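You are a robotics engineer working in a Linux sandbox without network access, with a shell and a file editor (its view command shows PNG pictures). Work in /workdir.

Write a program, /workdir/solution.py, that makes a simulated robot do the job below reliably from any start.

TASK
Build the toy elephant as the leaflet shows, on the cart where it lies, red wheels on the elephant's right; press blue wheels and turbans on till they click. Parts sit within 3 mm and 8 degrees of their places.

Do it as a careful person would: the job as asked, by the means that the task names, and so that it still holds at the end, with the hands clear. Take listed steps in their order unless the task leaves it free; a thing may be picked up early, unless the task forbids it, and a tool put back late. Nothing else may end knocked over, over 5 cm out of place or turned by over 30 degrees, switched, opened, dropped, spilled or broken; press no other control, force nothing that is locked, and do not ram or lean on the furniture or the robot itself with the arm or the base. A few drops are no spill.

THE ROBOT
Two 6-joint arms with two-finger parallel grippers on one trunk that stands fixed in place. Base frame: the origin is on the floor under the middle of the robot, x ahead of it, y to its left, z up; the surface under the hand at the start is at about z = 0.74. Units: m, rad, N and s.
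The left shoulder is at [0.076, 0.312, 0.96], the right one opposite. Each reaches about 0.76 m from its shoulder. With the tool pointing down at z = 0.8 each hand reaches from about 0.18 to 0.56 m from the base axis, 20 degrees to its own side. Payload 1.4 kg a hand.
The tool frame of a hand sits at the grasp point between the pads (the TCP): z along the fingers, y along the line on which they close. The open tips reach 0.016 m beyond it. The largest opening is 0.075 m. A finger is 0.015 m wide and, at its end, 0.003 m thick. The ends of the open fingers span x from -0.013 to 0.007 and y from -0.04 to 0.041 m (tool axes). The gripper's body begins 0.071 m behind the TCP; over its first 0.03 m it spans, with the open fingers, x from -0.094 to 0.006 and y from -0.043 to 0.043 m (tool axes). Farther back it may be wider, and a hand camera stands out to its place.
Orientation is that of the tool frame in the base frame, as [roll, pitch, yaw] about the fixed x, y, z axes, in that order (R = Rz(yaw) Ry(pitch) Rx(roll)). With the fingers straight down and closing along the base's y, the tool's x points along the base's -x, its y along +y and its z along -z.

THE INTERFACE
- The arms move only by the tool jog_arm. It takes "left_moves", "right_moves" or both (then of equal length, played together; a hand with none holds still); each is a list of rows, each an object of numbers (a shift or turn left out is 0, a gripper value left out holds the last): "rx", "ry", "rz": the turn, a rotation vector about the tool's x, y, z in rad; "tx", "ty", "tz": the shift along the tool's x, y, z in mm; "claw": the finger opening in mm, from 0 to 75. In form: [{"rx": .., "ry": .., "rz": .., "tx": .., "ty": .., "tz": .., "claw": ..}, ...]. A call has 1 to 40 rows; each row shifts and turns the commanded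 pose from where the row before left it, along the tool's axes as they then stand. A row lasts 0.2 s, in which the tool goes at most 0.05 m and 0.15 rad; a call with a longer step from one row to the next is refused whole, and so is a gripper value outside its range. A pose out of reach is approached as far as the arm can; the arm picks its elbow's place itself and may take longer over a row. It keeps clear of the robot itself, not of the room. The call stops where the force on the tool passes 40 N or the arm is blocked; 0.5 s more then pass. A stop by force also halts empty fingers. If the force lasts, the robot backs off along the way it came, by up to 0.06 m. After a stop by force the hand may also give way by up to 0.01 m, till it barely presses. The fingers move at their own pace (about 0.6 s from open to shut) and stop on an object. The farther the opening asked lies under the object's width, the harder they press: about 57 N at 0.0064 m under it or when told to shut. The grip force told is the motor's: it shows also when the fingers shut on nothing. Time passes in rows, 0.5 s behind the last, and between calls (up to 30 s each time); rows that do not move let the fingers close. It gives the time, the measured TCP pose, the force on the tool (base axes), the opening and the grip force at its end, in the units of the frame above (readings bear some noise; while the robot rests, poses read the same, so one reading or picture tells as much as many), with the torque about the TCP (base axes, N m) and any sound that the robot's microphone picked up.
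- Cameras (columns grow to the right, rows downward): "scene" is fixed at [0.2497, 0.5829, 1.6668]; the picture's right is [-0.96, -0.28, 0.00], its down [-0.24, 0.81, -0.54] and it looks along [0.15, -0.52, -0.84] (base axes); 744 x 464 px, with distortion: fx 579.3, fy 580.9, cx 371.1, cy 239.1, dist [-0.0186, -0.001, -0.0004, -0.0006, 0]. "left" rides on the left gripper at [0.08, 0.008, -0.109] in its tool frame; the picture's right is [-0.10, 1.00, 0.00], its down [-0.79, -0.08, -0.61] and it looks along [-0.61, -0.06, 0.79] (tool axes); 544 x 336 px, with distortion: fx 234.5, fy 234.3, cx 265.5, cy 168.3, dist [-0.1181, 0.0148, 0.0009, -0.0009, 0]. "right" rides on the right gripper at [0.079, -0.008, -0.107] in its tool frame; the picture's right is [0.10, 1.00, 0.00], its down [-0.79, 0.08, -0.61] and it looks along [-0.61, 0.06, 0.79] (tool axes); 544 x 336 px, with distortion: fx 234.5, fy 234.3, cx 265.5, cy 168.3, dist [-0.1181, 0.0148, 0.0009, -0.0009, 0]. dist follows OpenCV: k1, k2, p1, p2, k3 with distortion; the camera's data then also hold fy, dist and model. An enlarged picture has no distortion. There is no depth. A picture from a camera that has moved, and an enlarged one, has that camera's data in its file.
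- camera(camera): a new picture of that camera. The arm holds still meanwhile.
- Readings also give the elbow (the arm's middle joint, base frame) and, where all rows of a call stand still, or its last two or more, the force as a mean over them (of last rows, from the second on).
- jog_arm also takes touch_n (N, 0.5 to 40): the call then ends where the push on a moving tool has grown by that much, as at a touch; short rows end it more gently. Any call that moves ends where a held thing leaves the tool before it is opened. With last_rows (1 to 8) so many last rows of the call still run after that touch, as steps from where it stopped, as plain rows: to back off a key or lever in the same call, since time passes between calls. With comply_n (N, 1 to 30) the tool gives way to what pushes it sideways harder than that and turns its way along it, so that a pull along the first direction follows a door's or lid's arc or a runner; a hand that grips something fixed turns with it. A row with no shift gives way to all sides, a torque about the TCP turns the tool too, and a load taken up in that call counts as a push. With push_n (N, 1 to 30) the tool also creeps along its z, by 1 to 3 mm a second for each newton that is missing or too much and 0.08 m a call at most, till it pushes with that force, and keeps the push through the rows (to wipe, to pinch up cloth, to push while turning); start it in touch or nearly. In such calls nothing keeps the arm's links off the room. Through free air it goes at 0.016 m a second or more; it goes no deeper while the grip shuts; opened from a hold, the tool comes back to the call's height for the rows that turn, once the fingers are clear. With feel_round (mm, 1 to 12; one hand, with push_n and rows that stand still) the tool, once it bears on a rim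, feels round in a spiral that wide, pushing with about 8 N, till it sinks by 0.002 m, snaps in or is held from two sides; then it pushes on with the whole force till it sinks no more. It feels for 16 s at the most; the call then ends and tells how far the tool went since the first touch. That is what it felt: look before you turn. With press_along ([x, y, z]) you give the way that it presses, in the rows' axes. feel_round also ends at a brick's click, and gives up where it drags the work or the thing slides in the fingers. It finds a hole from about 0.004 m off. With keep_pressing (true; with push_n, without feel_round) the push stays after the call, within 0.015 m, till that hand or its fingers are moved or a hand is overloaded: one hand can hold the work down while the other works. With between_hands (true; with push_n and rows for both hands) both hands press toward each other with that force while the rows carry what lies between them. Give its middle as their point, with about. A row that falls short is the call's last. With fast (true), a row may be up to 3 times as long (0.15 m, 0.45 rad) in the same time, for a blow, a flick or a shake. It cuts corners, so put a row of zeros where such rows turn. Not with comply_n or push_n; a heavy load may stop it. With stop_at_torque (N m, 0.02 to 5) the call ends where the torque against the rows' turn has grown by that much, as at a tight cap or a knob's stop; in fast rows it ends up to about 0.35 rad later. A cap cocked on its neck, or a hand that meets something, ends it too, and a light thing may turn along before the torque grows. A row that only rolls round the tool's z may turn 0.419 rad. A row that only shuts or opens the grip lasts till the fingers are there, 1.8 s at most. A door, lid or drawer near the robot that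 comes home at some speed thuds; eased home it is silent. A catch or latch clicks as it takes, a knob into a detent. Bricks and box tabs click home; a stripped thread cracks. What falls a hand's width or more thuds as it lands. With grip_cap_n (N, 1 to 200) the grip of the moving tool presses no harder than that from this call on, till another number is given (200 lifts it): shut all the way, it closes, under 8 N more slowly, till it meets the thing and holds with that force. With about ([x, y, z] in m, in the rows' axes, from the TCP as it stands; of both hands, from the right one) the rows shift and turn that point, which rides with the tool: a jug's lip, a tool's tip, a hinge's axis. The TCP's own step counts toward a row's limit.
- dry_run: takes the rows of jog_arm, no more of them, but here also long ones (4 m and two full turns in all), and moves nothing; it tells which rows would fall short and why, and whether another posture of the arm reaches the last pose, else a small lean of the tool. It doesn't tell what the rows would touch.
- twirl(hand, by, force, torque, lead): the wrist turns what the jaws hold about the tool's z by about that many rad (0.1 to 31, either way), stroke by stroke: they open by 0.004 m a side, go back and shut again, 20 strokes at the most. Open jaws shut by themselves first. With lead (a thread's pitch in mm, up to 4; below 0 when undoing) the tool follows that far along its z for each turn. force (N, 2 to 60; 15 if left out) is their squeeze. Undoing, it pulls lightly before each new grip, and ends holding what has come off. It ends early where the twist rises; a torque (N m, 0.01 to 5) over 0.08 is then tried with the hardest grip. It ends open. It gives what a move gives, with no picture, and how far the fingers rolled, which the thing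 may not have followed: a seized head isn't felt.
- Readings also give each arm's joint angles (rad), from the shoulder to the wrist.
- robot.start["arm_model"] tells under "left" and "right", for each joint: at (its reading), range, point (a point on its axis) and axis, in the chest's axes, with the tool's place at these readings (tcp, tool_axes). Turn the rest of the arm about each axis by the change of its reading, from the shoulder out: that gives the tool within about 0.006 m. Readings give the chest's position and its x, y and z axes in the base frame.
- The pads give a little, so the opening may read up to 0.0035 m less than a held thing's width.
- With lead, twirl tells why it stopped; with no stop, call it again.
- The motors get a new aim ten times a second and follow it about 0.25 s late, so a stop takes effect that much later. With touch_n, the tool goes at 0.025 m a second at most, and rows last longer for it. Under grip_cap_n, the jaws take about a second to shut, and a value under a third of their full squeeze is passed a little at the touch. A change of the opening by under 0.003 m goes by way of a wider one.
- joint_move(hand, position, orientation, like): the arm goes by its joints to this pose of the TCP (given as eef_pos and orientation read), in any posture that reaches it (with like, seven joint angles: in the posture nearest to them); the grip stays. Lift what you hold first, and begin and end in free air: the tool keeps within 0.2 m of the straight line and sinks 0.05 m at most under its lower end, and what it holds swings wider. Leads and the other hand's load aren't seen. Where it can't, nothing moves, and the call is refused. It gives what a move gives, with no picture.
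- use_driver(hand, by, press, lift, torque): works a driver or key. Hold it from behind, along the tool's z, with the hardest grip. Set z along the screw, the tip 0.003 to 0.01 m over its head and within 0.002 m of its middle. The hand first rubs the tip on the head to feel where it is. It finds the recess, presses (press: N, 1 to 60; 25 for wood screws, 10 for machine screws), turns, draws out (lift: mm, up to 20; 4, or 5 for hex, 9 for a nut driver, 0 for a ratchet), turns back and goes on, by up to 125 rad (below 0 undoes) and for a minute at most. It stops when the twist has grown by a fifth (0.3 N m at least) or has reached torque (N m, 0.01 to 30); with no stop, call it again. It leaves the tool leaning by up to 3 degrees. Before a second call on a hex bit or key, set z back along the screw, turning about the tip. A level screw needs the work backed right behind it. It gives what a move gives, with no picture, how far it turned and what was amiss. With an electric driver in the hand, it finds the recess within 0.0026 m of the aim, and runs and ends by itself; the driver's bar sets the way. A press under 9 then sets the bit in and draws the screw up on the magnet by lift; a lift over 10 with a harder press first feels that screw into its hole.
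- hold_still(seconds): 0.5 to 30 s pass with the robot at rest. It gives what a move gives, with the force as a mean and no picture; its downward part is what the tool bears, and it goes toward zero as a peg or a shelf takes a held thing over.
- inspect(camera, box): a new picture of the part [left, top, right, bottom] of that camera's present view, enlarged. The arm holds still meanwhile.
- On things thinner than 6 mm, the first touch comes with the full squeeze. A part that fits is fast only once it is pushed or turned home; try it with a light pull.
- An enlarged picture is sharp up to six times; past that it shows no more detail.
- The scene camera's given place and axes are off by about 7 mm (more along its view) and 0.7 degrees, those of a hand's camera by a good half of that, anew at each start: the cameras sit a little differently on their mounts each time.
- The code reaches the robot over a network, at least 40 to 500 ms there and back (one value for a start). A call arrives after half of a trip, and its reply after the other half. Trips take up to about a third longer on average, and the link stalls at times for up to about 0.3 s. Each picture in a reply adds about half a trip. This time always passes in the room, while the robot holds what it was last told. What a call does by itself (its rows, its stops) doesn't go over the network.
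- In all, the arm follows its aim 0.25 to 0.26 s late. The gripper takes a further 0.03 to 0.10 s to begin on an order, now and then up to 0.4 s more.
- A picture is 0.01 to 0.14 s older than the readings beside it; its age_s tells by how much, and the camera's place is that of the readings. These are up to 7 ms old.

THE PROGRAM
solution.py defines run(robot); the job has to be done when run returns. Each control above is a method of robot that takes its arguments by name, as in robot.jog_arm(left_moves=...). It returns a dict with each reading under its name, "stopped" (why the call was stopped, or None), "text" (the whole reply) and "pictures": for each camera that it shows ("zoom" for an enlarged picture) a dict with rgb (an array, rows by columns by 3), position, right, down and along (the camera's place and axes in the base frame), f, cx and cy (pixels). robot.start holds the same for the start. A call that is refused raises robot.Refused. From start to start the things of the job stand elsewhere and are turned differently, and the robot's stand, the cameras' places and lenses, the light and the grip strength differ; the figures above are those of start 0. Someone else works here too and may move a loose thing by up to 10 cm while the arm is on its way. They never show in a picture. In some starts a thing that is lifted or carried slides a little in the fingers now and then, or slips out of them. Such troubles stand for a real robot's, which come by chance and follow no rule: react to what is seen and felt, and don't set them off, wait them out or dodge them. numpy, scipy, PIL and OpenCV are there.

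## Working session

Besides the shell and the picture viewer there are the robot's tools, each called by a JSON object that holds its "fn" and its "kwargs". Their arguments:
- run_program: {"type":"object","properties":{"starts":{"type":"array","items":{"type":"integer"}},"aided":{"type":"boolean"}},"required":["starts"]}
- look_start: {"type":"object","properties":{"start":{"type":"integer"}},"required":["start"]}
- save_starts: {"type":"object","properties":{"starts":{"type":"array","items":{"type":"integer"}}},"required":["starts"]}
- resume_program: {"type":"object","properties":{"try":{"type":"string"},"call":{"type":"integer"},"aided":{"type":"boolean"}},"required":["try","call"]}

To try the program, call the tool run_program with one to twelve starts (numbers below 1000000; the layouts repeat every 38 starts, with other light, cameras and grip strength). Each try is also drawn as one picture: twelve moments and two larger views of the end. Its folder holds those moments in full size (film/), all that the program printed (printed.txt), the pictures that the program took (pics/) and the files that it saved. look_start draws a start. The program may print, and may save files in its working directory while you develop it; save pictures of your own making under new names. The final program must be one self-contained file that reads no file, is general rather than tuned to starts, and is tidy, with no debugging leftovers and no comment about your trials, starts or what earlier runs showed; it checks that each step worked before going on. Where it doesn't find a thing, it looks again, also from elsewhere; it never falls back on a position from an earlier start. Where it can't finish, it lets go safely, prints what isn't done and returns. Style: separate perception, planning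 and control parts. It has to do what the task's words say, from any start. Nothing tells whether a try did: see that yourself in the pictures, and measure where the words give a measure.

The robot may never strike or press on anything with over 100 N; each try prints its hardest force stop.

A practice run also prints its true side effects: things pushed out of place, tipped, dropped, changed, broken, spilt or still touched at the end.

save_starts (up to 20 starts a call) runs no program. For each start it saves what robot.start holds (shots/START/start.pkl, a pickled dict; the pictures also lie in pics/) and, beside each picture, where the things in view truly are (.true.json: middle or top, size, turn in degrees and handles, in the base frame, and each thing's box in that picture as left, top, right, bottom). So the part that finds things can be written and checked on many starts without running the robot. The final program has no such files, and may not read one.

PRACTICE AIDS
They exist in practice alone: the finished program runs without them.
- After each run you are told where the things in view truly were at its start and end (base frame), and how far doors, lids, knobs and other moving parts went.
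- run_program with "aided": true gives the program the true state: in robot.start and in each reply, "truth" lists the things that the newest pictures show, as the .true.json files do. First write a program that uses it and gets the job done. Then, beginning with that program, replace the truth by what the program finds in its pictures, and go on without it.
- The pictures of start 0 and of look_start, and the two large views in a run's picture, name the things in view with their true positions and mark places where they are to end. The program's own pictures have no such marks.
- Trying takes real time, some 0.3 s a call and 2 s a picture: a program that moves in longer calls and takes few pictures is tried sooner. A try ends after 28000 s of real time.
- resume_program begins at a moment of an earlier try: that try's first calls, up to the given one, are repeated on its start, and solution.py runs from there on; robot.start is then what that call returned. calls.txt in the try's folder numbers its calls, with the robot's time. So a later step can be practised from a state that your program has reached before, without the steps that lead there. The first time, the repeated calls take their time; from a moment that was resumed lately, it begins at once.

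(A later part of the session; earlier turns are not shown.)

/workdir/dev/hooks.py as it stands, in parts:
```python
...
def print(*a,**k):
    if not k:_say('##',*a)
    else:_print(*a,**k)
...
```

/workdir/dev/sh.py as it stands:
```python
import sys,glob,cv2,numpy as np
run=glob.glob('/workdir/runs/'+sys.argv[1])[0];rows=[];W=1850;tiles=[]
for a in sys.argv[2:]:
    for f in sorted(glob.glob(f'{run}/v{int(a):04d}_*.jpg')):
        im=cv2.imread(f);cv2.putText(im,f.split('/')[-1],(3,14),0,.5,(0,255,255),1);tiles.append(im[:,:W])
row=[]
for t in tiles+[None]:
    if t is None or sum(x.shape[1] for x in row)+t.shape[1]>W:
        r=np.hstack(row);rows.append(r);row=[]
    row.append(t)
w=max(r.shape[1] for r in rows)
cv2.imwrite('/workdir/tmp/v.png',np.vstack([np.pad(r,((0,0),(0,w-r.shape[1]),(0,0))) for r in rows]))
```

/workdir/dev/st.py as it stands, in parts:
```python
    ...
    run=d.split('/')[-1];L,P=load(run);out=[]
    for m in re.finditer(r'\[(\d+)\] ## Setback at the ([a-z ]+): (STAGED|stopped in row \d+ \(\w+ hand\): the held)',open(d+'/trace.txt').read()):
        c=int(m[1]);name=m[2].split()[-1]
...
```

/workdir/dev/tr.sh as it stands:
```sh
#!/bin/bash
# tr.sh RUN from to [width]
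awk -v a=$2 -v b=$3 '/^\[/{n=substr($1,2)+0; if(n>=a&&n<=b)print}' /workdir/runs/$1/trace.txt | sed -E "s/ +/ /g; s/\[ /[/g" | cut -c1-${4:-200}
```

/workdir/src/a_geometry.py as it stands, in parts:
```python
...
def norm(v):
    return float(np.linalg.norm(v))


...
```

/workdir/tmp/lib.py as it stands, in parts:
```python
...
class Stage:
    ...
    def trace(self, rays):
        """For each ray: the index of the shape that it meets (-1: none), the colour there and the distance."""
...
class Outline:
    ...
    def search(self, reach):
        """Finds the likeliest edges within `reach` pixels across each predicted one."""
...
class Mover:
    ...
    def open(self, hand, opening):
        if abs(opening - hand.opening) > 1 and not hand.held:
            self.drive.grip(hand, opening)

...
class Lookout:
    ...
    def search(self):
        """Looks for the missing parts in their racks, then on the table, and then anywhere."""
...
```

View /workdir/tmp/v.png

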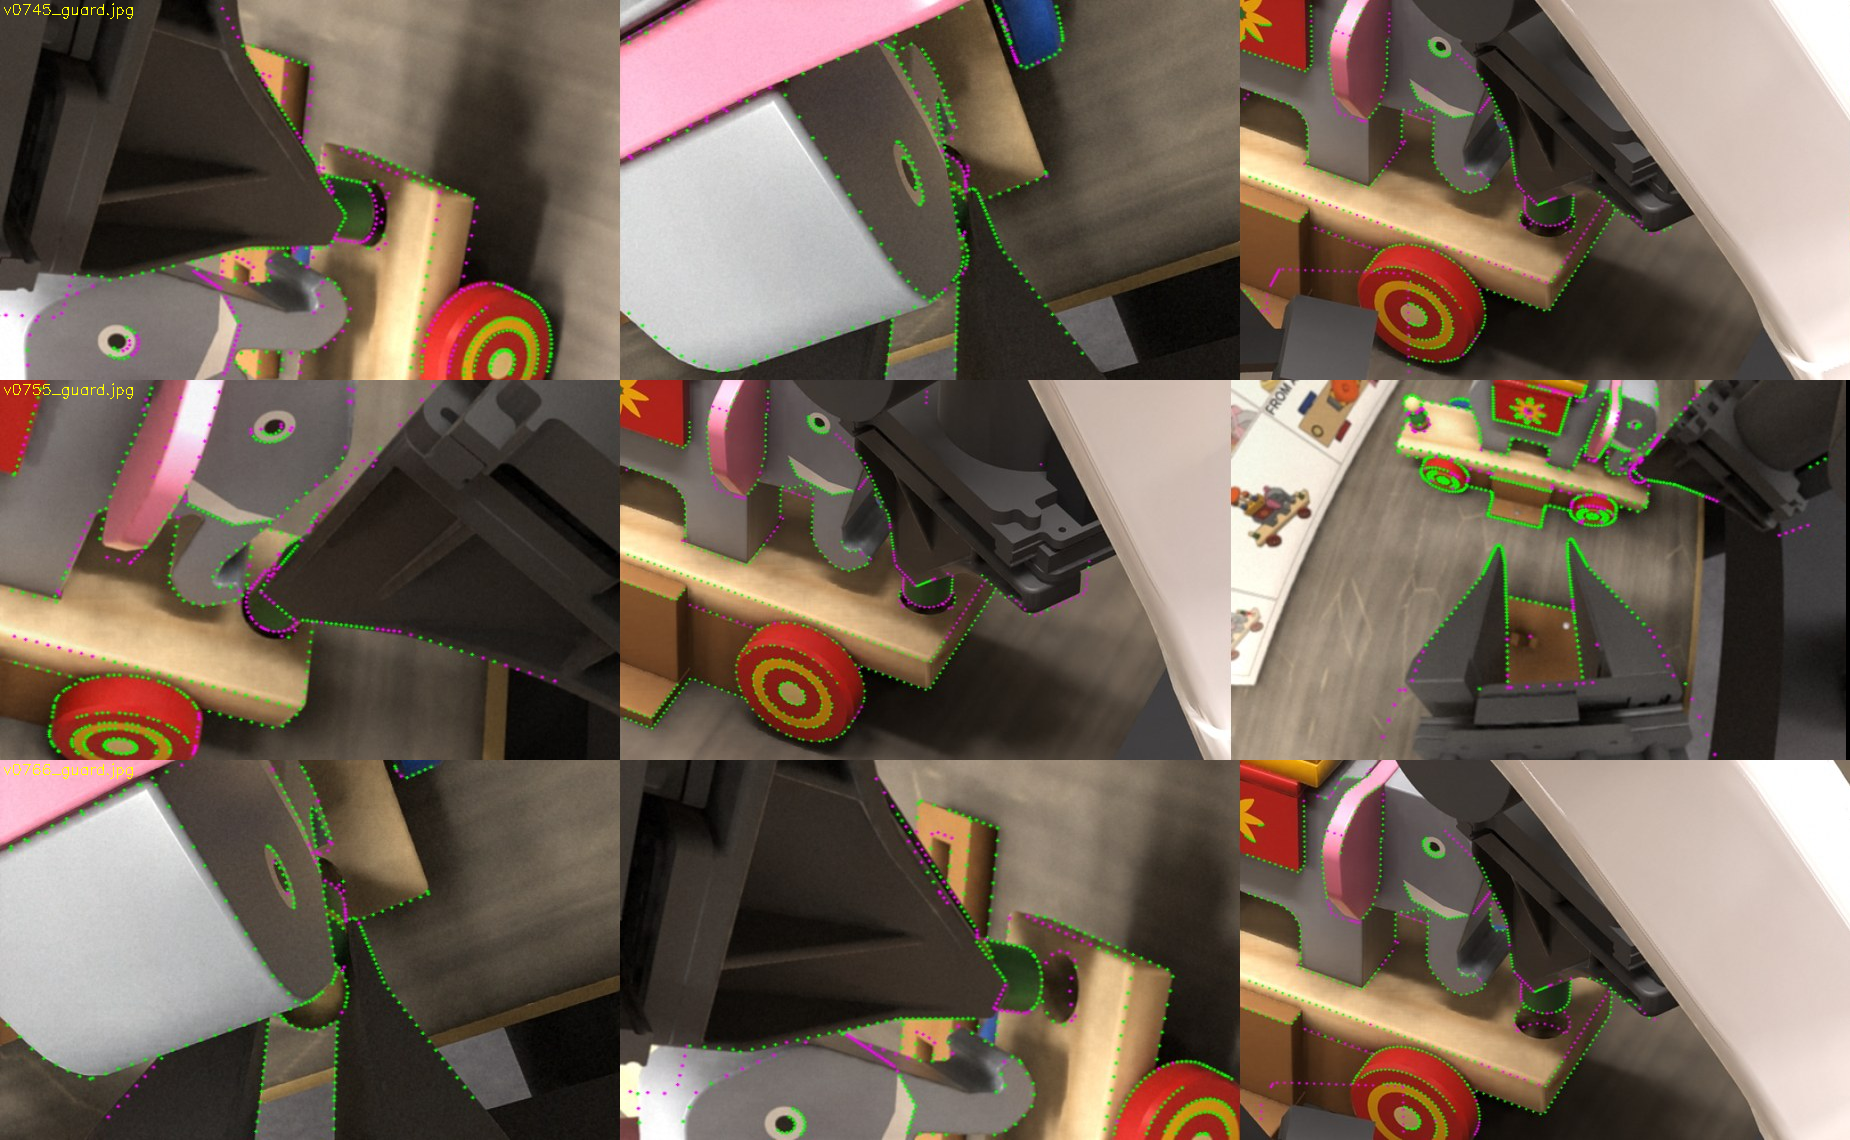

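```bash
cd /workdir && for f in runs/0{25,26,29,30,31,32,37,38}_*/trace.txt; do if grep -q "## .*left the tool" $f; then echo "$(basename $(dirname $f)): $(grep '## .*left the tool' $f | sed -E 's/## Setback at the //; s/: stopped in row/ r/; s/: the held.*//' | tr '\n' ';') => $(grep '##' $f | tail -1 | cut -c1-110)"; fi; done; cat dev/stage.py | head -40
```

```text
026_start43: [684] parasol r 14 (right hand); => [1029] ## The elephant is built.
026_start47: [153] front blue wheel r 22 (left hand); => [751] ## The elephant is built.
029_start14: [286] elephant r 12 (left hand);[361] ears r 6 (right hand);[391] ears r 9 (right hand); => [644] ## Stopped, since the elephant isn't where it was. Not done: elephant, ears, saddle, seat, rear rider, f
029_start40: [85] rear axle r 9 (left hand); => [796] ## The elephant is built.
029_start89: [94] rear axle r 10 (left hand); => [374] ## Stopped, since the wheel isn't where it was. Not done: rear blue wheel, elephant, ears, saddle, seat,
030_start116: [100] rear axle r 9 (left hand); => [1273] ## The elephant is built.
031_start154: [456] ears r 3 (left hand);[491] ears r 2 (left hand);[520] ears r 4 (left hand);[524] ## Stopped, since stopped in row 4 (left hand); => [524] ## Stopped, since stopped in row 4 (left hand): the held thing left the tool; the commanded pose is now 
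031_start156: [459] ears r 4 (right hand); => [641] ## Stopped, since the fingers don't close on the saddle as they should. Not done: saddle, seat, rear rid
031_start159: [476] ears r 2 (right hand);[506] ears r 4 (right hand);[549] ears r 5 (right hand);[588] ears r 3 (right hand);[593] ## Stopped, since stopped in row 3 (right hand); => [593] ## Stopped, since stopped in row 3 (right hand): the held thing left the tool; the commanded pose is now
031_start163: [565] ears r 2 (right hand); => [632] ## Stopped, since the ears isn't where it was. Not done: ears, saddle, seat, rear rider, front rider, re
031_start166: [151] rear axle r 1 (left hand); => [620] ## Stopped, since the wheel sits badly in the hand. Not done: rear blue wheel, elephant, ears, saddle, s
031_start168: [248] rear blue wheel r 36 (left hand);[387] elephant r 8 (left hand);[497] ears r 10 (right hand); => [575] ## Stopped, since the fingers don't close on the ears as they should. Not done: ears, saddle, seat, rear
031_start171: [459] ears r 2 (left hand); => [624] ## Stopped, since the ears has slipped. Not done: ears, saddle, seat, rear rider, front rider, rear turb
037_start202: [723] front guard r 37 (right hand); => [876] ## The elephant is built.
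037_start233: [424] saddle r 9 (left hand); => [958] ## The elephant is built.
038_start233: [167] ## setback stopped in row 10 (left hand); => [1142] ## The elephant is built.
# practice only: lays some parts down on the edge of a rack or of the cart, and forgets them
_carry=Builder.carry
def _carry2(b,site,backing):
    w,f=b.world,b.fitter
    if not hasattr(b,'rng'):
        b.rng=np.random.default_rng(int(1e4*b.drive.robot.start['left_eef_pos'][0]));b.todo=[SITES[i] for i in b.rng.choice([0,2,4,5,6,7,8,10,12,13],5,replace=False)]
    if site not in b.todo:return _carry(b,site,backing)
    t=b.planner.next_carry(site,backing)
    if t is None or t.part.kind is not site.kind:return _carry(b,site,backing)
    b.todo.remove(site);f.take(t.part,t.take);h,p=t.take.hand,t.part;cl=Clutter(w,[p])
    for _ in range(400):
        o=[*w.holders,w.cart,w.cart][b.rng.integers(6)];s=apply(o.pose,o.points[b.rng.integers(len(o.points))])
        if any(norm((q.centre-s)[:2])<q.kind.radius*.7+p.kind.radius*.8+5 for q in w.parts if q is not p and q.known):continue
        s[2]=TABLE+75+p.kind.radius;T=shifted(turn(b.rng.uniform(-1,1)*Z,p.centre)@h.pose,s-p.centre)
        if max(strain(h,T),strain(h,shifted(T,-60*Z)))<1.5 and cl.gap(h.body(T,h.opening,laden=True),12)>=12:break
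    else:
        f.put_back(h);return
    b.mover.make_room(h,[T]);b.mover.travel(h,T);f.abandon(h);w.lose(p);f.taken=None;b.setbacks[site]-=1
    raise Setback('STAGED')
Builder.carry=_carry2
MOST_SETBACKS=2
```

```bash
cd /workdir && sed -n 345,600p src/g_plan.py
```

```text
            height, footprint = points[:, 2].max(), 8 * np.unique(np.round(points[:, :2] / 8), axis=0)
            free, toll = self.free_room(clutter, height), ROLLING_COST * (kind.round and abs(rest[2, 2]) < 0.1)
            for yaw in np.arange(0, period - 0.01, 30 * DEG):
                room = lookup(free, (grid[:, None, :2] + footprint @ rz(yaw)[:2, :2].T - SPARE_AREA[0]) / 4).min(1)
                cramped = np.where((room > 14) & (near >= least), np.clip(35 + 0.4 * height - room, 0, None), np.inf)
                chosen = np.unique(np.argmin(aims + 5 * cramped, 1))
                places += [Place(kind, pose(spots[i], rz(yaw)) @ rest, clutter, toll=toll)
                           for i in chosen if np.isfinite(cramped[i])]
        return places

    def next_carry(self, site, backing, shun=()):
        """The next carry toward filling a site: of a part that belongs there, or of one that has to go first."""
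        world, kind, goal = self.world, site.kind, self.world.goal(site)
        spare = [part for part in world.spares() if part.kind is kind]
        awry = [part for part in spare if norm(part.centre - apply(goal, kind.centre)) < kind.radius]
        blockers = [*Place(kind, goal, Clutter(world, awry), site).intruders(), *(backing.blockers if backing else ())]
        clearing = self.first_of([self.clearing(part, backing) for part in blockers or self.endangered(site)])
        if clearing or blockers:
            return clearing
        return self.first_of([self.transfer(part, site, shun, backing if site.clicks else None) for part in awry or spare])

    def first_of(self, options):
        """The cheapest of these carries, or one that clears the way for it; or None."""
        for _ in range(4):
            best = min(filter(None, options), key=lambda transfer: transfer.cost, default=None)
            if best is None or not best.blockers:
                return best
            options = [self.clearing(part, best.take, best.leave) for part in best.blockers]
        return None

    def endangered(self, site):
        """The loose parts that would be much harder to take once a site is filled."""
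        world, middle = self.world, apply(self.world.goal(site), site.kind.centre)

        def hardship(part, *filled):
            return Place(part.kind, part.pose, Clutter(world, [part], filled=filled)).hardship(world.hands.values())

        near = [part for part in filter(world.lies_loose, world.things())
                if part.kind is not site.kind and norm((part.centre - middle)[:2]) < site.kind.radius + 110]
        return [part for part in near if (later := hardship(part, site)) > 1.2 and later > hardship(part) + 0.5]

    def amend(self, transfer):
        """The stance at a carry's end for the part as it sits in the hand, or None."""
        part, planned, place = transfer.part, transfer.leave, transfer.place
        hand, grip = planned.hand, Grip(inv(part.T), planned.grip.width)
        tool = part.kind.nearest(place.T, planned.tool @ part.T) @ grip.T
        if apart(tool, planned.tool) < 2.5:
            return Stance(planned.cost, hand, grip, tool, planned.opening, planned.lead_in, planned.lead_out)
        stance = place.stance(hand, grip)
        return stance if stance.hand and not stance.blockers else None

    def refuge(self, hand, width):
        """A carry that sets the part in a hand down somewhere free, or None."""
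        world, part = self.world, hand.held
        clutter, grip = Clutter(world, [part]), Grip(inv(part.T), width)
        usual, *others = part.kind.rests
        choices = (self.racks(part, clutter), self.spare_places(part, clutter, [usual]), self.spare_places(part, clutter, others))
        rated = [(place.options(hand, grip.T[None])[1].min() + rank, place)
                 for rank, places in enumerate(choices) for place in places if not place.toll]
        for cost, place in sorted(rated, key=lambda item: item[0])[:40]:
            stance = place.stance(hand, grip)
            if stance.cost < cost + 2.5:
                return Transfer(part, stance.cost, stance, stance, place)
        return None

    def racks(self, part, clutter):
        return [Place(part.kind, self.world.bench.pose @ T, clutter) for T in self.world.free_racks(part.kind)]

    def transfer(self, part, site, shun=(), helping=None):
        """The first carry of the cheapest way to bring a part to a site, or None."""
        world, kind, clutter = self.world, part.kind, Clutter(self.world, [part])
        ends = [Place(kind, part.pose, clutter).let_yield(), Place(kind, world.goal(site), Clutter(world, [part], helping), site)]
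        if apart(kind.nearest(world.goal(site), part.pose), part.pose) < site.depth + 5:
            ends[0].lead_in = ends[1].lead_in
        racks, best = self.racks(part, clutter), self.cheapest(part, ends, shun)
        if kind is EARS:
            racks += [Place(kind, world.cart.pose @ T, clutter) for T in EARS_ON_DECK]
        for rests, bearable in ((kind.rests[:1], 1.5 + REGRASP_COST), (kind.rests, 30)):
            if best is None or best.cost - CLEARING_COST * len(best.blockers) > bearable:
                best = self.cheapest(part, ends + racks + self.spare_places(part, clutter, rests), shun) or best
        return best

    def clearing(self, part, *stances):
        """A carry that takes a part out of the way, also of these stances; or None."""
        clutter = Clutter(self.world, [part])
        bodies = [stance.hand.body(T, stance.opening) for stance in filter(None, stances) for T in stance.tools()]
        spares = [place for place in self.spare_places(part, clutter, [part.kind.rest_like(part.pose)], 60)
                  if all(body_gaps(body, apply(place.T, part.points), 10).min() >= 10 for body in bodies)]
        here = Place(part.kind, part.pose, clutter).let_yield()
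        return self.cheapest(part, [here, *spares], (), len(spares)) if spares else None

    def cheapest(self, part, places, shun, goals=1):
        """A lazy shortest path of carries from the first place to one of the next `goals` places."""
        hands, ways = list(self.world.hands.values()), grips(part.kind)
        holds = list(product(hands, ways))
        held = np.array([grip.T for grip in ways])
        costs = np.array([np.concatenate([place.options(hand, held)[1].min(1) for hand in hands]) for place in places])
        tolls = np.array([REGRASP_COST + grip.cost + sum(
            hand is stance.hand and apart(grip.T, stance.grip.T) < 12 for stance in shun)
            for hand, grip in holds])
        best, slack = None, 0.2
        for _ in range(2000):
            chain, total = self.shortest(costs, tolls, goals)
            if chain is None or (best and best.cost + REGRASP_COST < total + slack):
                break
            stances = [places[place].stance(*holds[hold]) for place, hold in chain]
            for stance, link in zip(stances, chain):
                total, costs[link] = total + stance.cost - costs[link], stance.cost
            if total - REGRASP_COST < (best.cost if best else np.inf):
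                best = Transfer(part, total - REGRASP_COST, stances[0], stances[1], places[chain[1][0]])
            slack += 0.02 if best else 0
        return best

    @staticmethod
    def shortest(costs, tolls, goals):
        """The (place, hold) pairs along the cheapest chain of up to four carries, and its cost."""
        reached, chains = np.r_[0, np.full(len(costs) - 1, np.inf)], {0: []}
        fresh = np.array([0])
        for _ in range(4):
            taking = reached[fresh, None] + costs[fresh]
            leaving = taking.min(0) + tolls + costs
            sources, holds, totals = fresh[taking.argmin(0)], leaving.argmin(1), leaving.min(1)
            fresh = np.flatnonzero(totals < reached)
            chains.update({i: chains[sources[holds[i]]] + [(sources[holds[i]], holds[i]), (i, holds[i])] for i in fresh})
            reached = np.minimum(reached, totals)
            if not len(fresh) or reached[1:1 + goals].min() < reached[fresh].min() + REGRASP_COST:
                break
        goal = 1 + int(reached[1:1 + goals].argmin())
        return chains.get(goal), reached[goal]

    def backing(self, site):
        """A stance with the left hand's shut fingertips on the middle of the red wheel of an axle that is home."""
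        hand, T, best = self.world.hands["left"], self.world.goal(site), Stance(np.inf)
        clutter = Clutter(self.world, [self.world.part_at(site)])
        fingers = np.vstack([hull.corners for shape in FINGERS.values() for hull in shape[:1]])
        touches = []
        for slant, roll in product(np.array([32, 40, 48]) * DEG, np.arange(0, 360, 15) * DEG):
            R = ry(np.pi / 2 - slant) @ rz(roll)
            corners = fingers @ R.T
            if fingers[corners[:, 2].argmax(), 2] > 13:
                touches.append(pose(-6.5 * Z - corners[corners[:, 2] > corners[:, 2].max() - 0.3].mean(0), R))
        tools = ((T @ AXLE.symmetries) @ np.array(touches)[:, None]).reshape(-1, 4, 4)
        costs = strain(hand, tools) + 3 * np.abs(tools[:, :3, 0] @ T[:3, 2])
        lead = -(site.short + 12) * T[:3, 2]
        for i in np.argsort(costs)[:150]:
            if costs[i] < best.cost:
                verdicts = [clutter.judge(hand.body(shifted(tools[i], shift), 0)) for shift in (0 * lead, lead)]
                blockers = verdicts[0][1] | verdicts[1][1]
                cost = costs[i] + verdicts[0][0] + verdicts[1][0] + CLEARING_COST * len(blockers)
                if cost < best.cost:
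                    best = Stance(cost, hand, Grip(inv(T) @ tools[i], 0), tools[i], 0, lead, lead, blockers)
        return best if best.hand else None

    def outlooks(self, hand, point, elevation, distance, across, bulk):
        """The tool poses in reach from which the hand's camera would see a point, the best first."""
        world, other, tools, costs = self.world, self.world.other(hand), [], []
        screens = [(frame.shape, frame.pose) for frame in (*world.things(), *world.screens, other, *other.fingers, *other.links)]
        aims = np.array(list(product(np.arange(0, 360, 45), (-21, -8, 6), (0, -25, 25))))
        turns = np.array([pose(R=rz(roll) @ rx(nod) @ ry(pan)) for roll, nod, pan in aims * DEG]) @ inv(hand.camera.T)
        squints = np.abs(aims[:, 1] + (21 if bulk < WIDE else 8)) / 80 + np.abs(aims[:, 2]) / 50
        for azimuth, raised in product(np.arange(0, 360, 20) * DEG, (0, 15, -15)):
            out = rz(azimuth) @ ry(-(elevation + raised) * DEG) @ X
            if Stage(None, pose(point + distance * out), screens).depths(-out[None])[0] < distance - bulk:
                continue
            cost = abs(raised) / 30 + (0 if across is None else 3 * (out @ across) ** 2)
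            for farther in (0, 60, 140):
                tools.extend(pose(point + (distance + farther) * out, tool_axes(-out, Z + 0.01 * X)) @ turns)
                costs.extend(cost + farther / 150 + squints)
        tools = np.reshape(tools, (-1, 4, 4))
        costs = np.array(costs) + 0.3 * strain(hand, tools)
        return tools[np.argsort(costs)[:np.isfinite(costs).sum()]]

    def viewpoint(self, hand, point, elevation, distance, across=None, skip=0, bulk=18):
        """A tool pose from which the hand's camera sees a point, if possible at right angles to `across`.

        It keeps clear of the other hand's work, and passes over the `skip` best directions.
        What lies within `bulk` of the point doesn't count as hiding it.
        """
        other, clutter, passed = self.world.other(hand), Clutter(self.world, [hand.held]), []
        rival = [piece for T in (other.pose, *(other.engaged.tools() if other.engaged else ()))
                 for piece in other.body(T, other.opening, laden=True)]
        tools, rival_points = self.outlooks(hand, point, elevation, distance, across, bulk), body_points(rival)
        for body, room in (([(TRUNK, pose())], 25), (rival, 55)):
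            for extreme in HAND_EXTREMES:
                tools = tools[body_gaps(body, tools[:, :3] @ np.r_[extreme, 1], room) >= room]
        for T in tools[:600]:
            sight, body = unit(point - apply(T, hand.camera.T[:3, 3])), hand.body(T, hand.opening)
            if any(sight @ earlier > 0.85 for earlier in passed):
                continue
            if clutter.gap(body, 25) >= 25 and body_gaps(body, rival_points, 55).min() >= 55:
                if len(passed) == skip:
                    return T
                passed.append(sight)
        return None

    def route(self, hand, goal, opening):
        """A route from where a hand is, clear of everything, to a tool pose and an opening; or None."""
        other = self.world.other(hand)
        clutter = Clutter(self.world, [hand.held], Stance(0, other, None, other.pose, other.opening))
        leaving, waiting = self.escape(hand, hand.pose, hand.opening, clutter), self.escape(hand, goal, opening, clutter)
        ends = shifted(hand.pose, leaving), shifted(goal, waiting)
        passages = [Passage(hand, width, clutter, ends, room) for room in (20, 9, 5) for width in {opening, hand.opening}]
        for passage in sorted(passages, key=lambda passage: -min(4, *passage.end_rooms)):
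            corners = passage.corners(self.rest_pose(hand)) if passage.end_rooms[1] > -1 else None
            if corners:
                return Route(leaving, paced(hand, corners, partial(passage.clearance, reach=AMPLE)), passage.opening, -waiting)
        return None

    @staticmethod
    def escape(hand, T, opening, clutter):
        """The straight shift that best gains room from a tight pose, without losing any on the way."""
        def room(shift):
            return clutter.gap(hand.body(shifted(T, shift), opening, laden=True), 2 * TIGHT)

        first, margin = room(0 * Z), min(hand.margin(T) - 0.005, JOINT_MARGIN)
        best, best_shift = first, 0 * Z
        for way in (-T[:3, 2], *ESCAPES) if first < TIGHT else ():
            most, toll = first, 0
            for shift in np.outer(np.arange(6, 140, 6), way):
                here = room(shift)
                most, toll = max(most, here), toll + 0.6 + 0.1 * max(TIGHT - here, 0)
                if here < most - 1 or hand.margin(shifted(T, shift)) < margin or 4 * TIGHT - toll <= best:
                    break
                merit = here + 2 * TIGHT * (here > TIGHT) - toll
                if merit > best:
                    best, best_shift = merit, shift
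        return best_shift

    def room_below(self, hand):
        clutter = Clutter(self.world, [hand.held])
        return next(drop for drop in range(0, 1000, 3)
                    if clutter.gap(hand.body(shifted(hand.pose, -drop * Z), hand.opening, laden=True), 4) < 3)

    def nears_other(self, hand, tools, opening, least):
        other = self.world.other(hand)
        rival = body_points(other.body(other.pose, other.opening, laden=True))
        return any(body_gaps(hand.body(T, opening, laden=True), rival, least).min() < least for T in tools)

    @cache
    def rest_pose(self, hand):
        """High and out to the side, so far that the arm hides little of the work from the scene camera."""
        eye, rated = self.world.scene.pose, []
        rays = unit(np.array(list(product(np.arange(230, 660, 60), np.arange(-350, 500, 50), [TABLE + 20]))) - eye[:3, 3])
        for azimuth in (55, 70, 85, 100, 110):
            outward = rz(SIDE[hand.name] * azimuth * DEG) @ X
            T = pose(hand.kinematics.base + 230 * outward + 40 * Z, tool_axes(0.3 * outward - Z, -outward))
            rated.append((np.mean(Stage(None, eye, hand.body(T, 75)).cast(rays)[0] >= 0) + azimuth / 2000, T))
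        return min(rated, key=lambda item: item[0])[1]
```

```bash
cd /workdir && cat src/d_vision.py | sed -n 95,280p; sed -n '/^class Fit/,$p' src/e_belief.py
```

```text
class Stage:
    """Shapes at given poses, as a camera at the pose `eye` would see them."""

    def __init__(self, picture, eye, placed):
        self.picture, self.eye, self.placed = picture, eye, placed
        self.solids = [(owner, solid, T @ solid.T) for owner, (shape, T) in enumerate(placed) for solid in shape]
        centres = np.array([apply(T, solid.centre) for shape, T in placed for solid in shape]) - eye[:3, 3]
        sine = np.array([solid.radius for _, solid, _ in self.solids]) / np.linalg.norm(centres, axis=1)
        self.toward, self.cone = unit(centres), np.where(sine < 1, np.sqrt(np.abs(1 - sine ** 2)), -1)

    def trace(self, rays):
        """For each ray: the index of the shape that it meets (-1: none), the colour there and the distance."""
        origin, count = self.eye[:3, 3], len(rays)
        depth, owners = np.full(count, np.inf), np.full(count, -1)
        paints, upward = np.full(count, PAINT["table"]), np.ones(count)
        near = self.toward @ rays.T > self.cone[:, None]
        for k in np.flatnonzero(near.any(1)):
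            owner, solid, T = self.solids[k]
            i = np.flatnonzero(near[k])
            local = rays[i] @ T[:3, :3]
            t, normal, paint = solid.hit((origin - T[:3, 3]) @ T[:3, :3], local)
            first = t < depth[i]
            i, normal = i[first], normal[first]
            depth[i], owners[i], paints[i] = t[first], owner, paint[first]
            upward[i] = -(normal @ T[2, :3]) * np.sign(dot(normal, local[first]))
        return owners, COLOURS[paints] * np.interp(upward, (-1, 0, 0.7, 1), (0.35, 0.6, 0.92, 1))[:, None], depth

    def cast(self, rays):
        return self.trace(rays)[:2]

    def depths(self, rays):
        return self.trace(rays)[2]

    def expose(self):
        """Estimates the picture's brightness and colour cast."""
        picture = self.picture
        grid = np.stack(np.meshgrid(*(np.linspace(0.04, 0.96, n) for n in (22, 14))), -1) * picture.size
        owners, due = self.cast(picture.rays(grid.reshape(-1, 2)) @ self.eye[:3, :3].T)
        seen = lookup(picture.rgb, grid).reshape(-1, 3)
        ratio = np.log((seen + 3) / (due + 3))
        plain = (due.min(1) > 55) & (seen.max(1) < 250) & (np.ptp(ratio, axis=1) < 0.4)
        if plain.sum() < 12:
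            picture.gain = np.ones(3)
            return
        level = ratio[plain].mean(1)
        alike = np.abs(level[:, None] - level) < 0.25
        picture.gain = np.exp(np.median(ratio[plain][alike[(alike.sum(1) * np.exp(-level ** 2)).argmax()]], 0))

    def outlines(self, wanted, most=160):
        """The visible edges of the shapes with these indices: {index: Outline}."""
        picture, origin, to_camera = self.picture, self.eye[:3, 3], inv(self.eye)
        if picture.gain is None:
            self.expose()
        points, ways, owners = [], [], []
        for k, (owner, solid, T) in enumerate(self.solids):
            if owner in wanted:
                centre = apply(to_camera @ self.placed[owner][1], solid.centre)
                pixel = max(norm(centre), 80) / picture.focal[0]
                if self.cone[k] > 0.8 and not picture.contains(picture.project(centre), -2.5 * solid.radius / pixel):
                    continue
                p, w = solid.edges((origin - T[:3, 3]) @ T[:3, :3], max(3 * pixel, min(solid.radius / 14, 9 * pixel)))
                points.append(apply(T, p))
                ways.append(w @ T[:3, :3].T)
                owners.append(np.full(len(p), owner))
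        if not points:
            return {}
        points, ways, owners = np.vstack(points), np.vstack(ways), np.concatenate(owners)
        across = np.cross(unit(points - origin), ways)
        keep = picture.contains(picture.project(apply(to_camera, points)), 4) & (dot(across, across) > 0.06)
        points, across, owners = points[keep], unit(across[keep]), owners[keep]

        def beside(offset):
            met, colour = self.cast(unit(np.vstack([points - offset * across, points + offset * across]) - origin))
            return met.reshape(2, -1), shades(np.minimum(colour * picture.gain, 255)).reshape(2, -1, 2, 4)

        met, close = beside(0.02)
        contrast = np.linalg.norm(close[0, :, 0] - close[1, :, 0], axis=1)
        swap = met[0] != owners
        across[swap] *= -1
        close[:, swap] = close[::-1, swap]
        keep = (contrast > 0.45) & (met == owners).any(0)
        points, across, owners, close, contrast = points[keep], across[keep], owners[keep], close[:, keep], contrast[keep]
        _, far = beside(1.7 * np.linalg.norm(points - origin, axis=1)[:, None] / picture.focal[0])
        clean = np.linalg.norm((far - close)[:, :, 0], axis=2).max(0) < 0.5 * contrast
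        found = {}
        for owner in wanted:
            i = np.flatnonzero(clean & (owners == owner))
            if len(i) >= 6:
                i = i[np.linspace(0, len(i) - 1, min(len(i), most)).astype(int)]
                found[owner] = Outline(picture, self.eye, self.placed[owner][1], points[i], across[i], far[:, i])
        return found


class Outline:
    """Points on the edges of one shape, as predicted for one picture, and the picture's edges near them."""

    MODEL_ERROR = np.r_[[0.12] * 3, [0.0015] * 3] ** 2

    def __init__(self, picture, eye, T, points, across, due):
        self.picture, self.eye, self.T, self.points, self.due = picture, eye, T, points, due
        seen = apply(inv(eye), points)
        self.pixels = picture.project(seen)
        rates = np.stack([picture.project(seen + 0.01 * axis) - self.pixels for axis in eye[:3, :3]], -1) / 0.01
        along = unit(np.einsum("nij,nj->ni", rates, np.cross(across, points - eye[:3, 3])))
        normal = along[:, ::-1] * [1, -1]
        self.normal = normal * np.sign(np.einsum("ni,nij,nj->n", normal, rates, across))[:, None]
        slope = np.einsum("ni,nij->nj", self.normal, rates)
        self.jacobian = np.hstack([slope, np.cross(points - T[:3, 3], slope)])
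        self.scale = float(np.median(np.linalg.norm(slope, axis=1)))
        self.noise = np.hypot(0.35, 0.14 * self.scale)
        contrast = dot(due[0, :, 0] - due[1, :, 0], due[0, :, 0] - due[1, :, 0])
        self.clarity, self.weights, self.support = contrast / (contrast + 3), np.zeros(len(points)), 0.0

    def doubt(self, covariance):
        """How many pixels the edges may be off, given the covariance of the shape's pose."""
        return float(np.sqrt(max(np.percentile(dot(self.jacobian @ covariance, self.jacobian), 90), 0)))

    def rate(self, steps, pivot, reach, most=90):
        """How well the picture fits after each of these nudges about `pivot`, to within `reach` pixels."""
        i = np.linspace(0, len(self.points) - 1, min(len(self.points), most)).astype(int)
        R = Rotation.from_rotvec(steps[:, 3:]).as_matrix().transpose(0, 2, 1) @ self.eye[:3, :3]
        seen = (self.points[i] - pivot) @ R + ((steps[:, :3] + pivot - self.eye[:3, 3]) @ self.eye[:3, :3])[:, None]
        pixels, side = self.picture.project(seen), self.normal[i] * reach
        tones = self.picture.toned(0.4 * reach)
        return likeness(lookup(tones, pixels - side), lookup(tones, pixels + side), *self.due[:, i]).mean(1)

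    def search(self, reach):
        """Finds the likeliest edges within `reach` pixels across each predicted one."""
        offsets = np.arange(-int(reach) - 3, int(reach) + 4)
        lines = self.pixels[:, None] + offsets[:, None] * self.normal[:, None]
        along = self.normal[:, None, ::-1] * [1, -1]
        profile = sum(lookup(self.picture.rgb, lines + k * along) for k in (-1, 0, 1)) / 3
        tones = tone(profile)
        score = likeness(tones[:, :-4], tones[:, 4:], *self.due[:, :, None])
        slope = profile[:, 2:] - profile[:, :-2]
        way = unit(profile[:, 4:] - profile[:, :-4])
        before, here, after = dot(slope[:, :-2], way), dot(slope[:, 1:-1], way), dot(slope[:, 2:], way)
        score = score * ((here > before) & (here >= after))
        score *= np.sqrt(np.clip(here / (np.max(here * (score > 0.5 * score.max(1)[:, None]), 1)[:, None] + 1e-6), 0, 1))
        place = offsets[2:-2] + np.clip(0.5 * (after - before) / np.maximum(2 * here - before - after, 1e-6), -0.5, 0.5)
        best = np.argsort(-score, axis=1)[:, :3]
        self.scores, self.offsets = np.take_along_axis(score, best, 1), np.take_along_axis(place, best, 1)

    def evidence(self, step, width):
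        """Information matrix and gradient for the shape's pose, after it has been nudged by `step`."""
        miss = self.offsets - (self.jacobian @ step)[:, None]
        width = max(width, 1.8 * self.noise)
        fit = self.scores ** 2 * np.exp(-0.5 * (miss / width) ** 2)
        weight = fit / (fit.sum(1)[:, None] + 0.06)
        self.weights = weight.sum(1)
        self.misses = (weight * miss).sum(1) / (self.weights + 1e-9)
        self.support = float(np.average(self.weights, weights=self.clarity))
        glare = np.tanh(self.due[0, :, 0, 3] - self.due[1, :, 0, 3])
        J = np.c_[self.jacobian, glare]
        weighted = J.T * self.weights / (1.1 * width) ** 2
        H, b = weighted @ J, weighted @ self.misses
        share = H[:6, 6] / (H[6, 6] + 1 / 0.3 ** 2)
        H, b = H[:6, :6] - np.outer(share, H[6, :6]), b[:6] - share * b[6]
        soften = np.linalg.inv(np.eye(6) + H * self.MODEL_ERROR)
        return soften @ H, soften @ b


def best_nudge(outlines, pivot, covariance, tries=400):
    """A coarse search for the common nudge about `pivot` that lays these outlines on their pictures."""
    random = np.random.default_rng(0)
    weights = np.sqrt([len(o.points) for o in outlines])
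    middle, most = np.zeros(6), max(20, 200 // len(outlines))
    for _ in range(6):
        steps = np.vstack([middle, random.multivariate_normal(middle, 1.5 * covariance, tries, check_valid="ignore")])
        score = 0
        for o, weight in zip(outlines, weights / weights.sum()):
            lever = carry(o.T[:3, 3] - pivot)
            reach = np.clip(0.5 * o.doubt(lever @ covariance @ lever.T), 1.5, max(2.5, 4 * o.scale))
            score = score + weight * o.rate(steps, pivot, reach, most)
        elite = steps[np.argsort(-score)[:tries // 20]]
        middle = elite[:4].mean(0)
        covariance = 0.7 * (elite - middle).T @ (elite - middle) / len(elite) + 0.1 * covariance
    return elite[0], float(score.max())


def carry(lever):
    """Turns a nudge about one point into the same nudge about a point `lever` away."""
    M = np.eye(6)
    M[:3, 3:] = [[0, lever[2], -lever[1]], [-lever[2], 0, lever[0]], [lever[1], -lever[0], 0]]
    return M
class Fit:
    def __init__(self, x, P, views):
        self.x, self.P, self.views = x, P, views

    def outlines(self, *frames):
        return [o for frame, o, _ in self.views if frame in frames]

    def count(self, *frames):
        return sum(len(o.points) for o in self.outlines(*frames))

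    def tally(self, frame):
        """The number and the share of the frame's edge points that the pictures bear out, faint or clear."""
        borne_out = sum(o.weights.sum() for o in self.outlines(frame))
        return borne_out, borne_out / max(self.count(frame), 1)

    def support(self, *frames):
        """The share of these frames' predicted edges that the pictures bear out."""
        return sum(o.support * len(o.points) for o in self.outlines(*frames)) / max(self.count(*frames), 1)

    def accord(self, *frames):
        """Like the support, but each picture has its say, and one that dissents weighs heavily."""
        says = [(len(o.points) / (len(o.points) + 30), o.support) for o in self.outlines(*frames)]
        return sum(say * np.sqrt(support) for say, support in says) / max(sum(say for say, _ in says), 0.01)

    def refutes(self, frame):
        return self.count(frame) > 40 and self.support(frame) < 0.25

    def best_support(self, frame):
        """The support in the one picture that bears the frame out best."""
        return max((o.support / (1 + 5 / len(o.points)) for o in self.outlines(frame)), default=0)
```

```bash
cd /workdir && dev/tr.sh 037_start201 812 827 230; python dev/sh.py 037_start201 826 832 837 857
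```

```text
[812] follow -> guard True r0.66x50 r0.64x21 / r0.80x46 r0.71x21 / r0.81x46 r0.73x23 err sd[0.42, 0.29, 0.27]
[818] follow -> guard True r0.56x55 / r0.75x52 err sd[0.67, 0.57, 0.35]
[825] follow -> guard True r0.72x50 / r0.75x57 err sd[0.65, 0.59, 0.69] inhand[-6.1 0. 29.5][0.323, 0.007, -0.946] w16.1
[825] bring <guard 1.5 to front guard>
[825] route -> left [8.5 0. 8.5] [-0. -0. -0.]
[827] route -> right [0. 0. 0.] [12.7 -0. -12.7]
```

View /workdir/tmp/v.png

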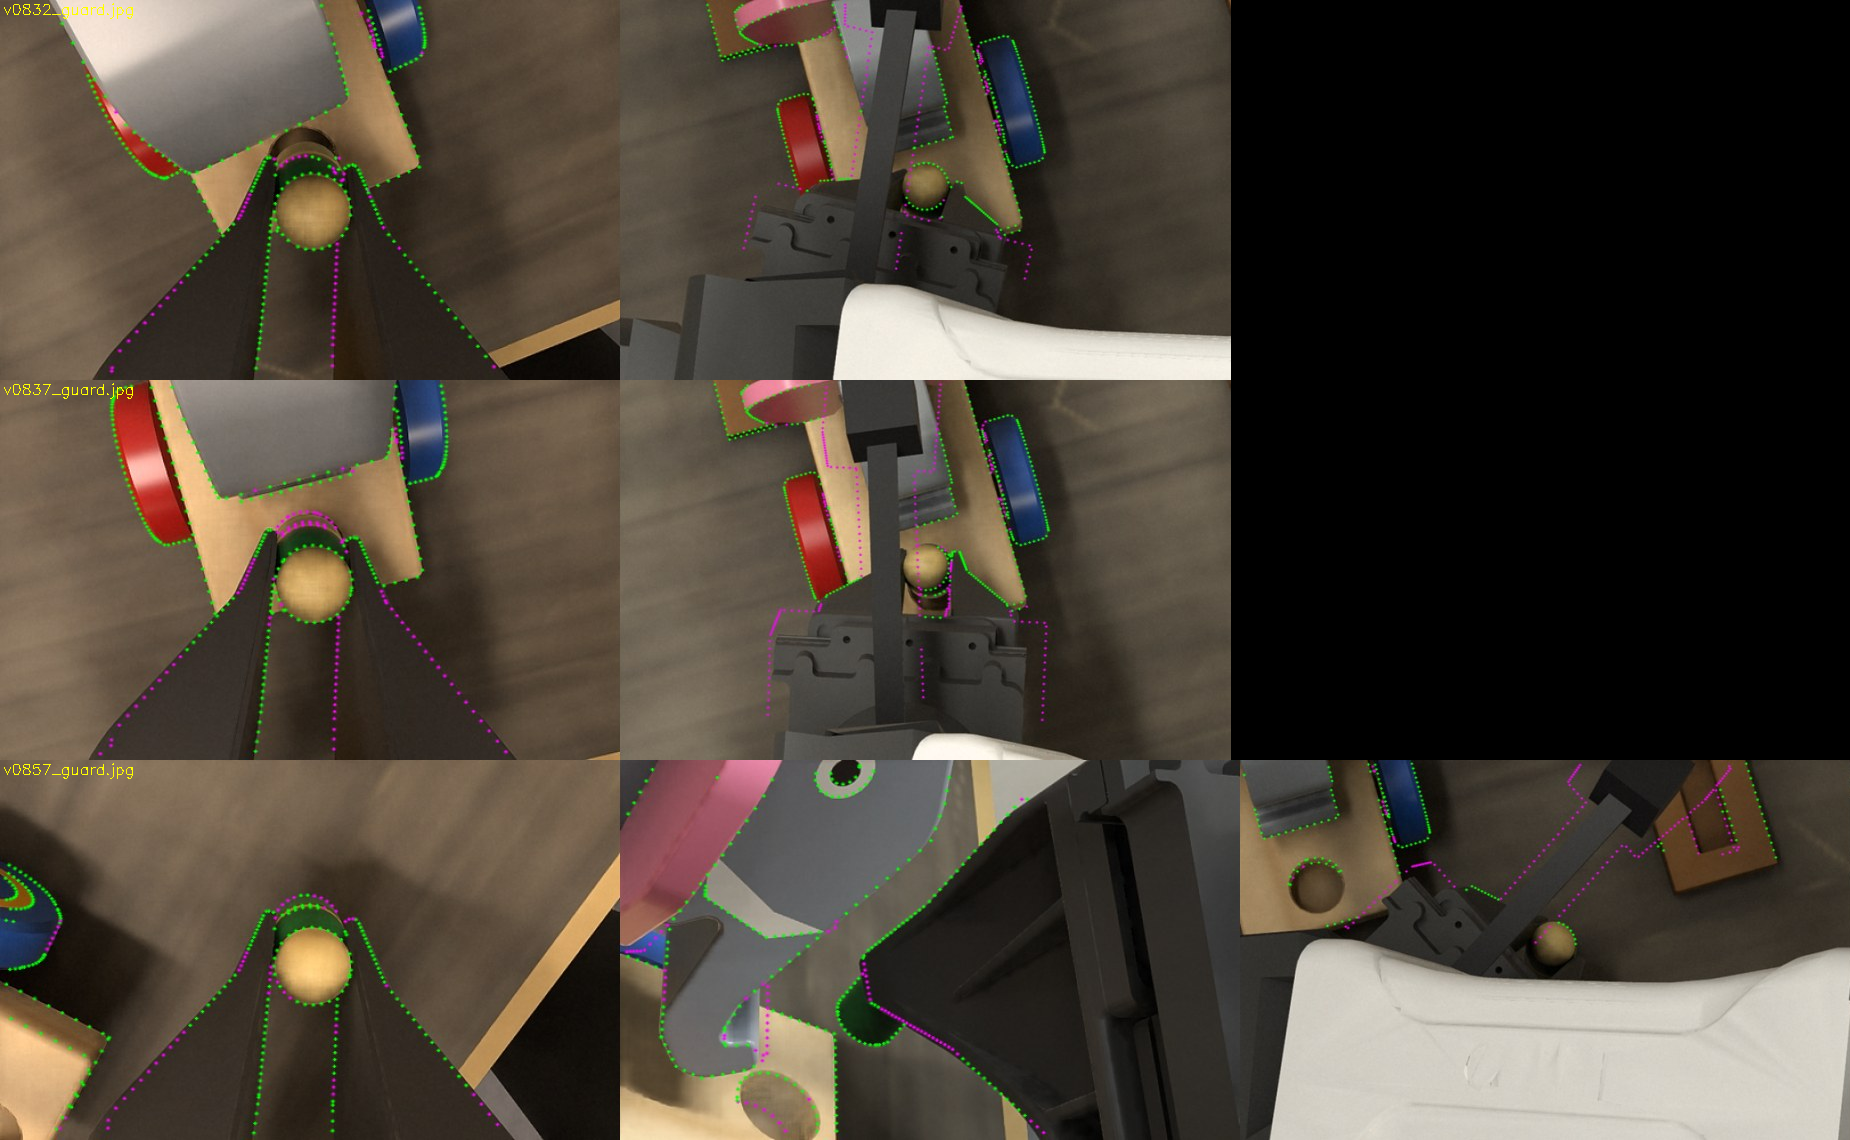

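```bash
cd /workdir && cat > dev/t81.py <<'EOF'
import re,glob,numpy as np
def acc(t):
    s=[(n/(n+30),u) for _,u,n in t];return sum(a*np.sqrt(u) for a,u in s)/max(sum(a for a,_ in s),.01)
cnt=lambda t:sum(n for *_,n in t)
N=ch=0
for f in sorted(glob.glob('/workdir/runs/03[278]_*/trace.txt')):
    prev=None
    for l in open(f):
        m=re.match(r'\[(\d+)\]\s+follow -> (\w+) (\w+) (.*?) err',l)
        if not m:continue
        tr=[[(c,float(u),int(n)) for c,u,n in re.findall(r'([lrs])([\d.]+)x(\d+)',p)] for p in m[4].split('/')]
        a=b=0
        for i in range(1,len(tr)):
            if acc(tr[i])>acc(tr[a])+.02:a=i
            if acc(tr[i])*np.sqrt(min(1,cnt(tr[i])/max(cnt(tr[b]),1)))>acc(tr[b])+.02:b=i
        N+=1
        ih=re.search(r'inhand\[(.*?)\]',l);ih=np.array(ih[1].split(),float) if ih else None
        if a!=b and m[2] not in('saddle','seat'):
            ch+=1
            if acc(tr[a])-acc(tr[b])>.075:print(f.split('/')[-2][1:].replace('start',''),m[1],m[2],a,b,m[4][:150],'H %.1f'%np.linalg.norm(ih-prev) if ih is not None and prev is not None else '')
        prev=ih
print(N,ch)
EOF
python dev/t81.py | cut -c1-200 | tail -50
```

```text
32_195 843 guard 1 0 r0.44x55 l0.54x36 / r0.81x38 l0.42x38 / r0.84x38 l0.36x38 / l0.37x37 r0.79x40 H 0.1
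32_195 888 guard 1 0 r0.43x55 l0.52x35 / r0.77x39 l0.41x33 / r0.82x39 l0.41x33 / l0.36x33 r0.76x40 H 0.1
32_195 900 guard 1 0 r0.70x57 / r0.90x38 / r0.87x39 H 0.1
32_196 783 guard 1 0 r0.55x76 / r0.85x38 H 4.2
37_201 832 guard 1 0 r0.48x54 s0.60x24 / r0.66x41 s0.79x19 H 3.8
37_201 842 guard 1 0 r0.46x59 s0.66x20 / r0.71x39 s0.69x18 H 4.7
37_201 846 guard 1 0 r0.48x54 s0.82x19 / r0.69x40 s0.78x18 / r0.69x40 s0.72x22 / r0.70x41 s0.62x25 H 0.8
37_201 909 guard 1 0 l0.50x72 / l0.64x39 H 4.5
37_203 899 guard 1 0 r0.50x66 / r0.72x38 H 6.2
37_206 448 rider 1 0 l0.66x65 / l0.83x46 
37_233 563 rider 1 0 r0.61x61 / r0.81x42 H 4.0
38_201 30 rider 2 0 s0.71x64 / s0.73x64 / s0.86x47 
5156 76
```

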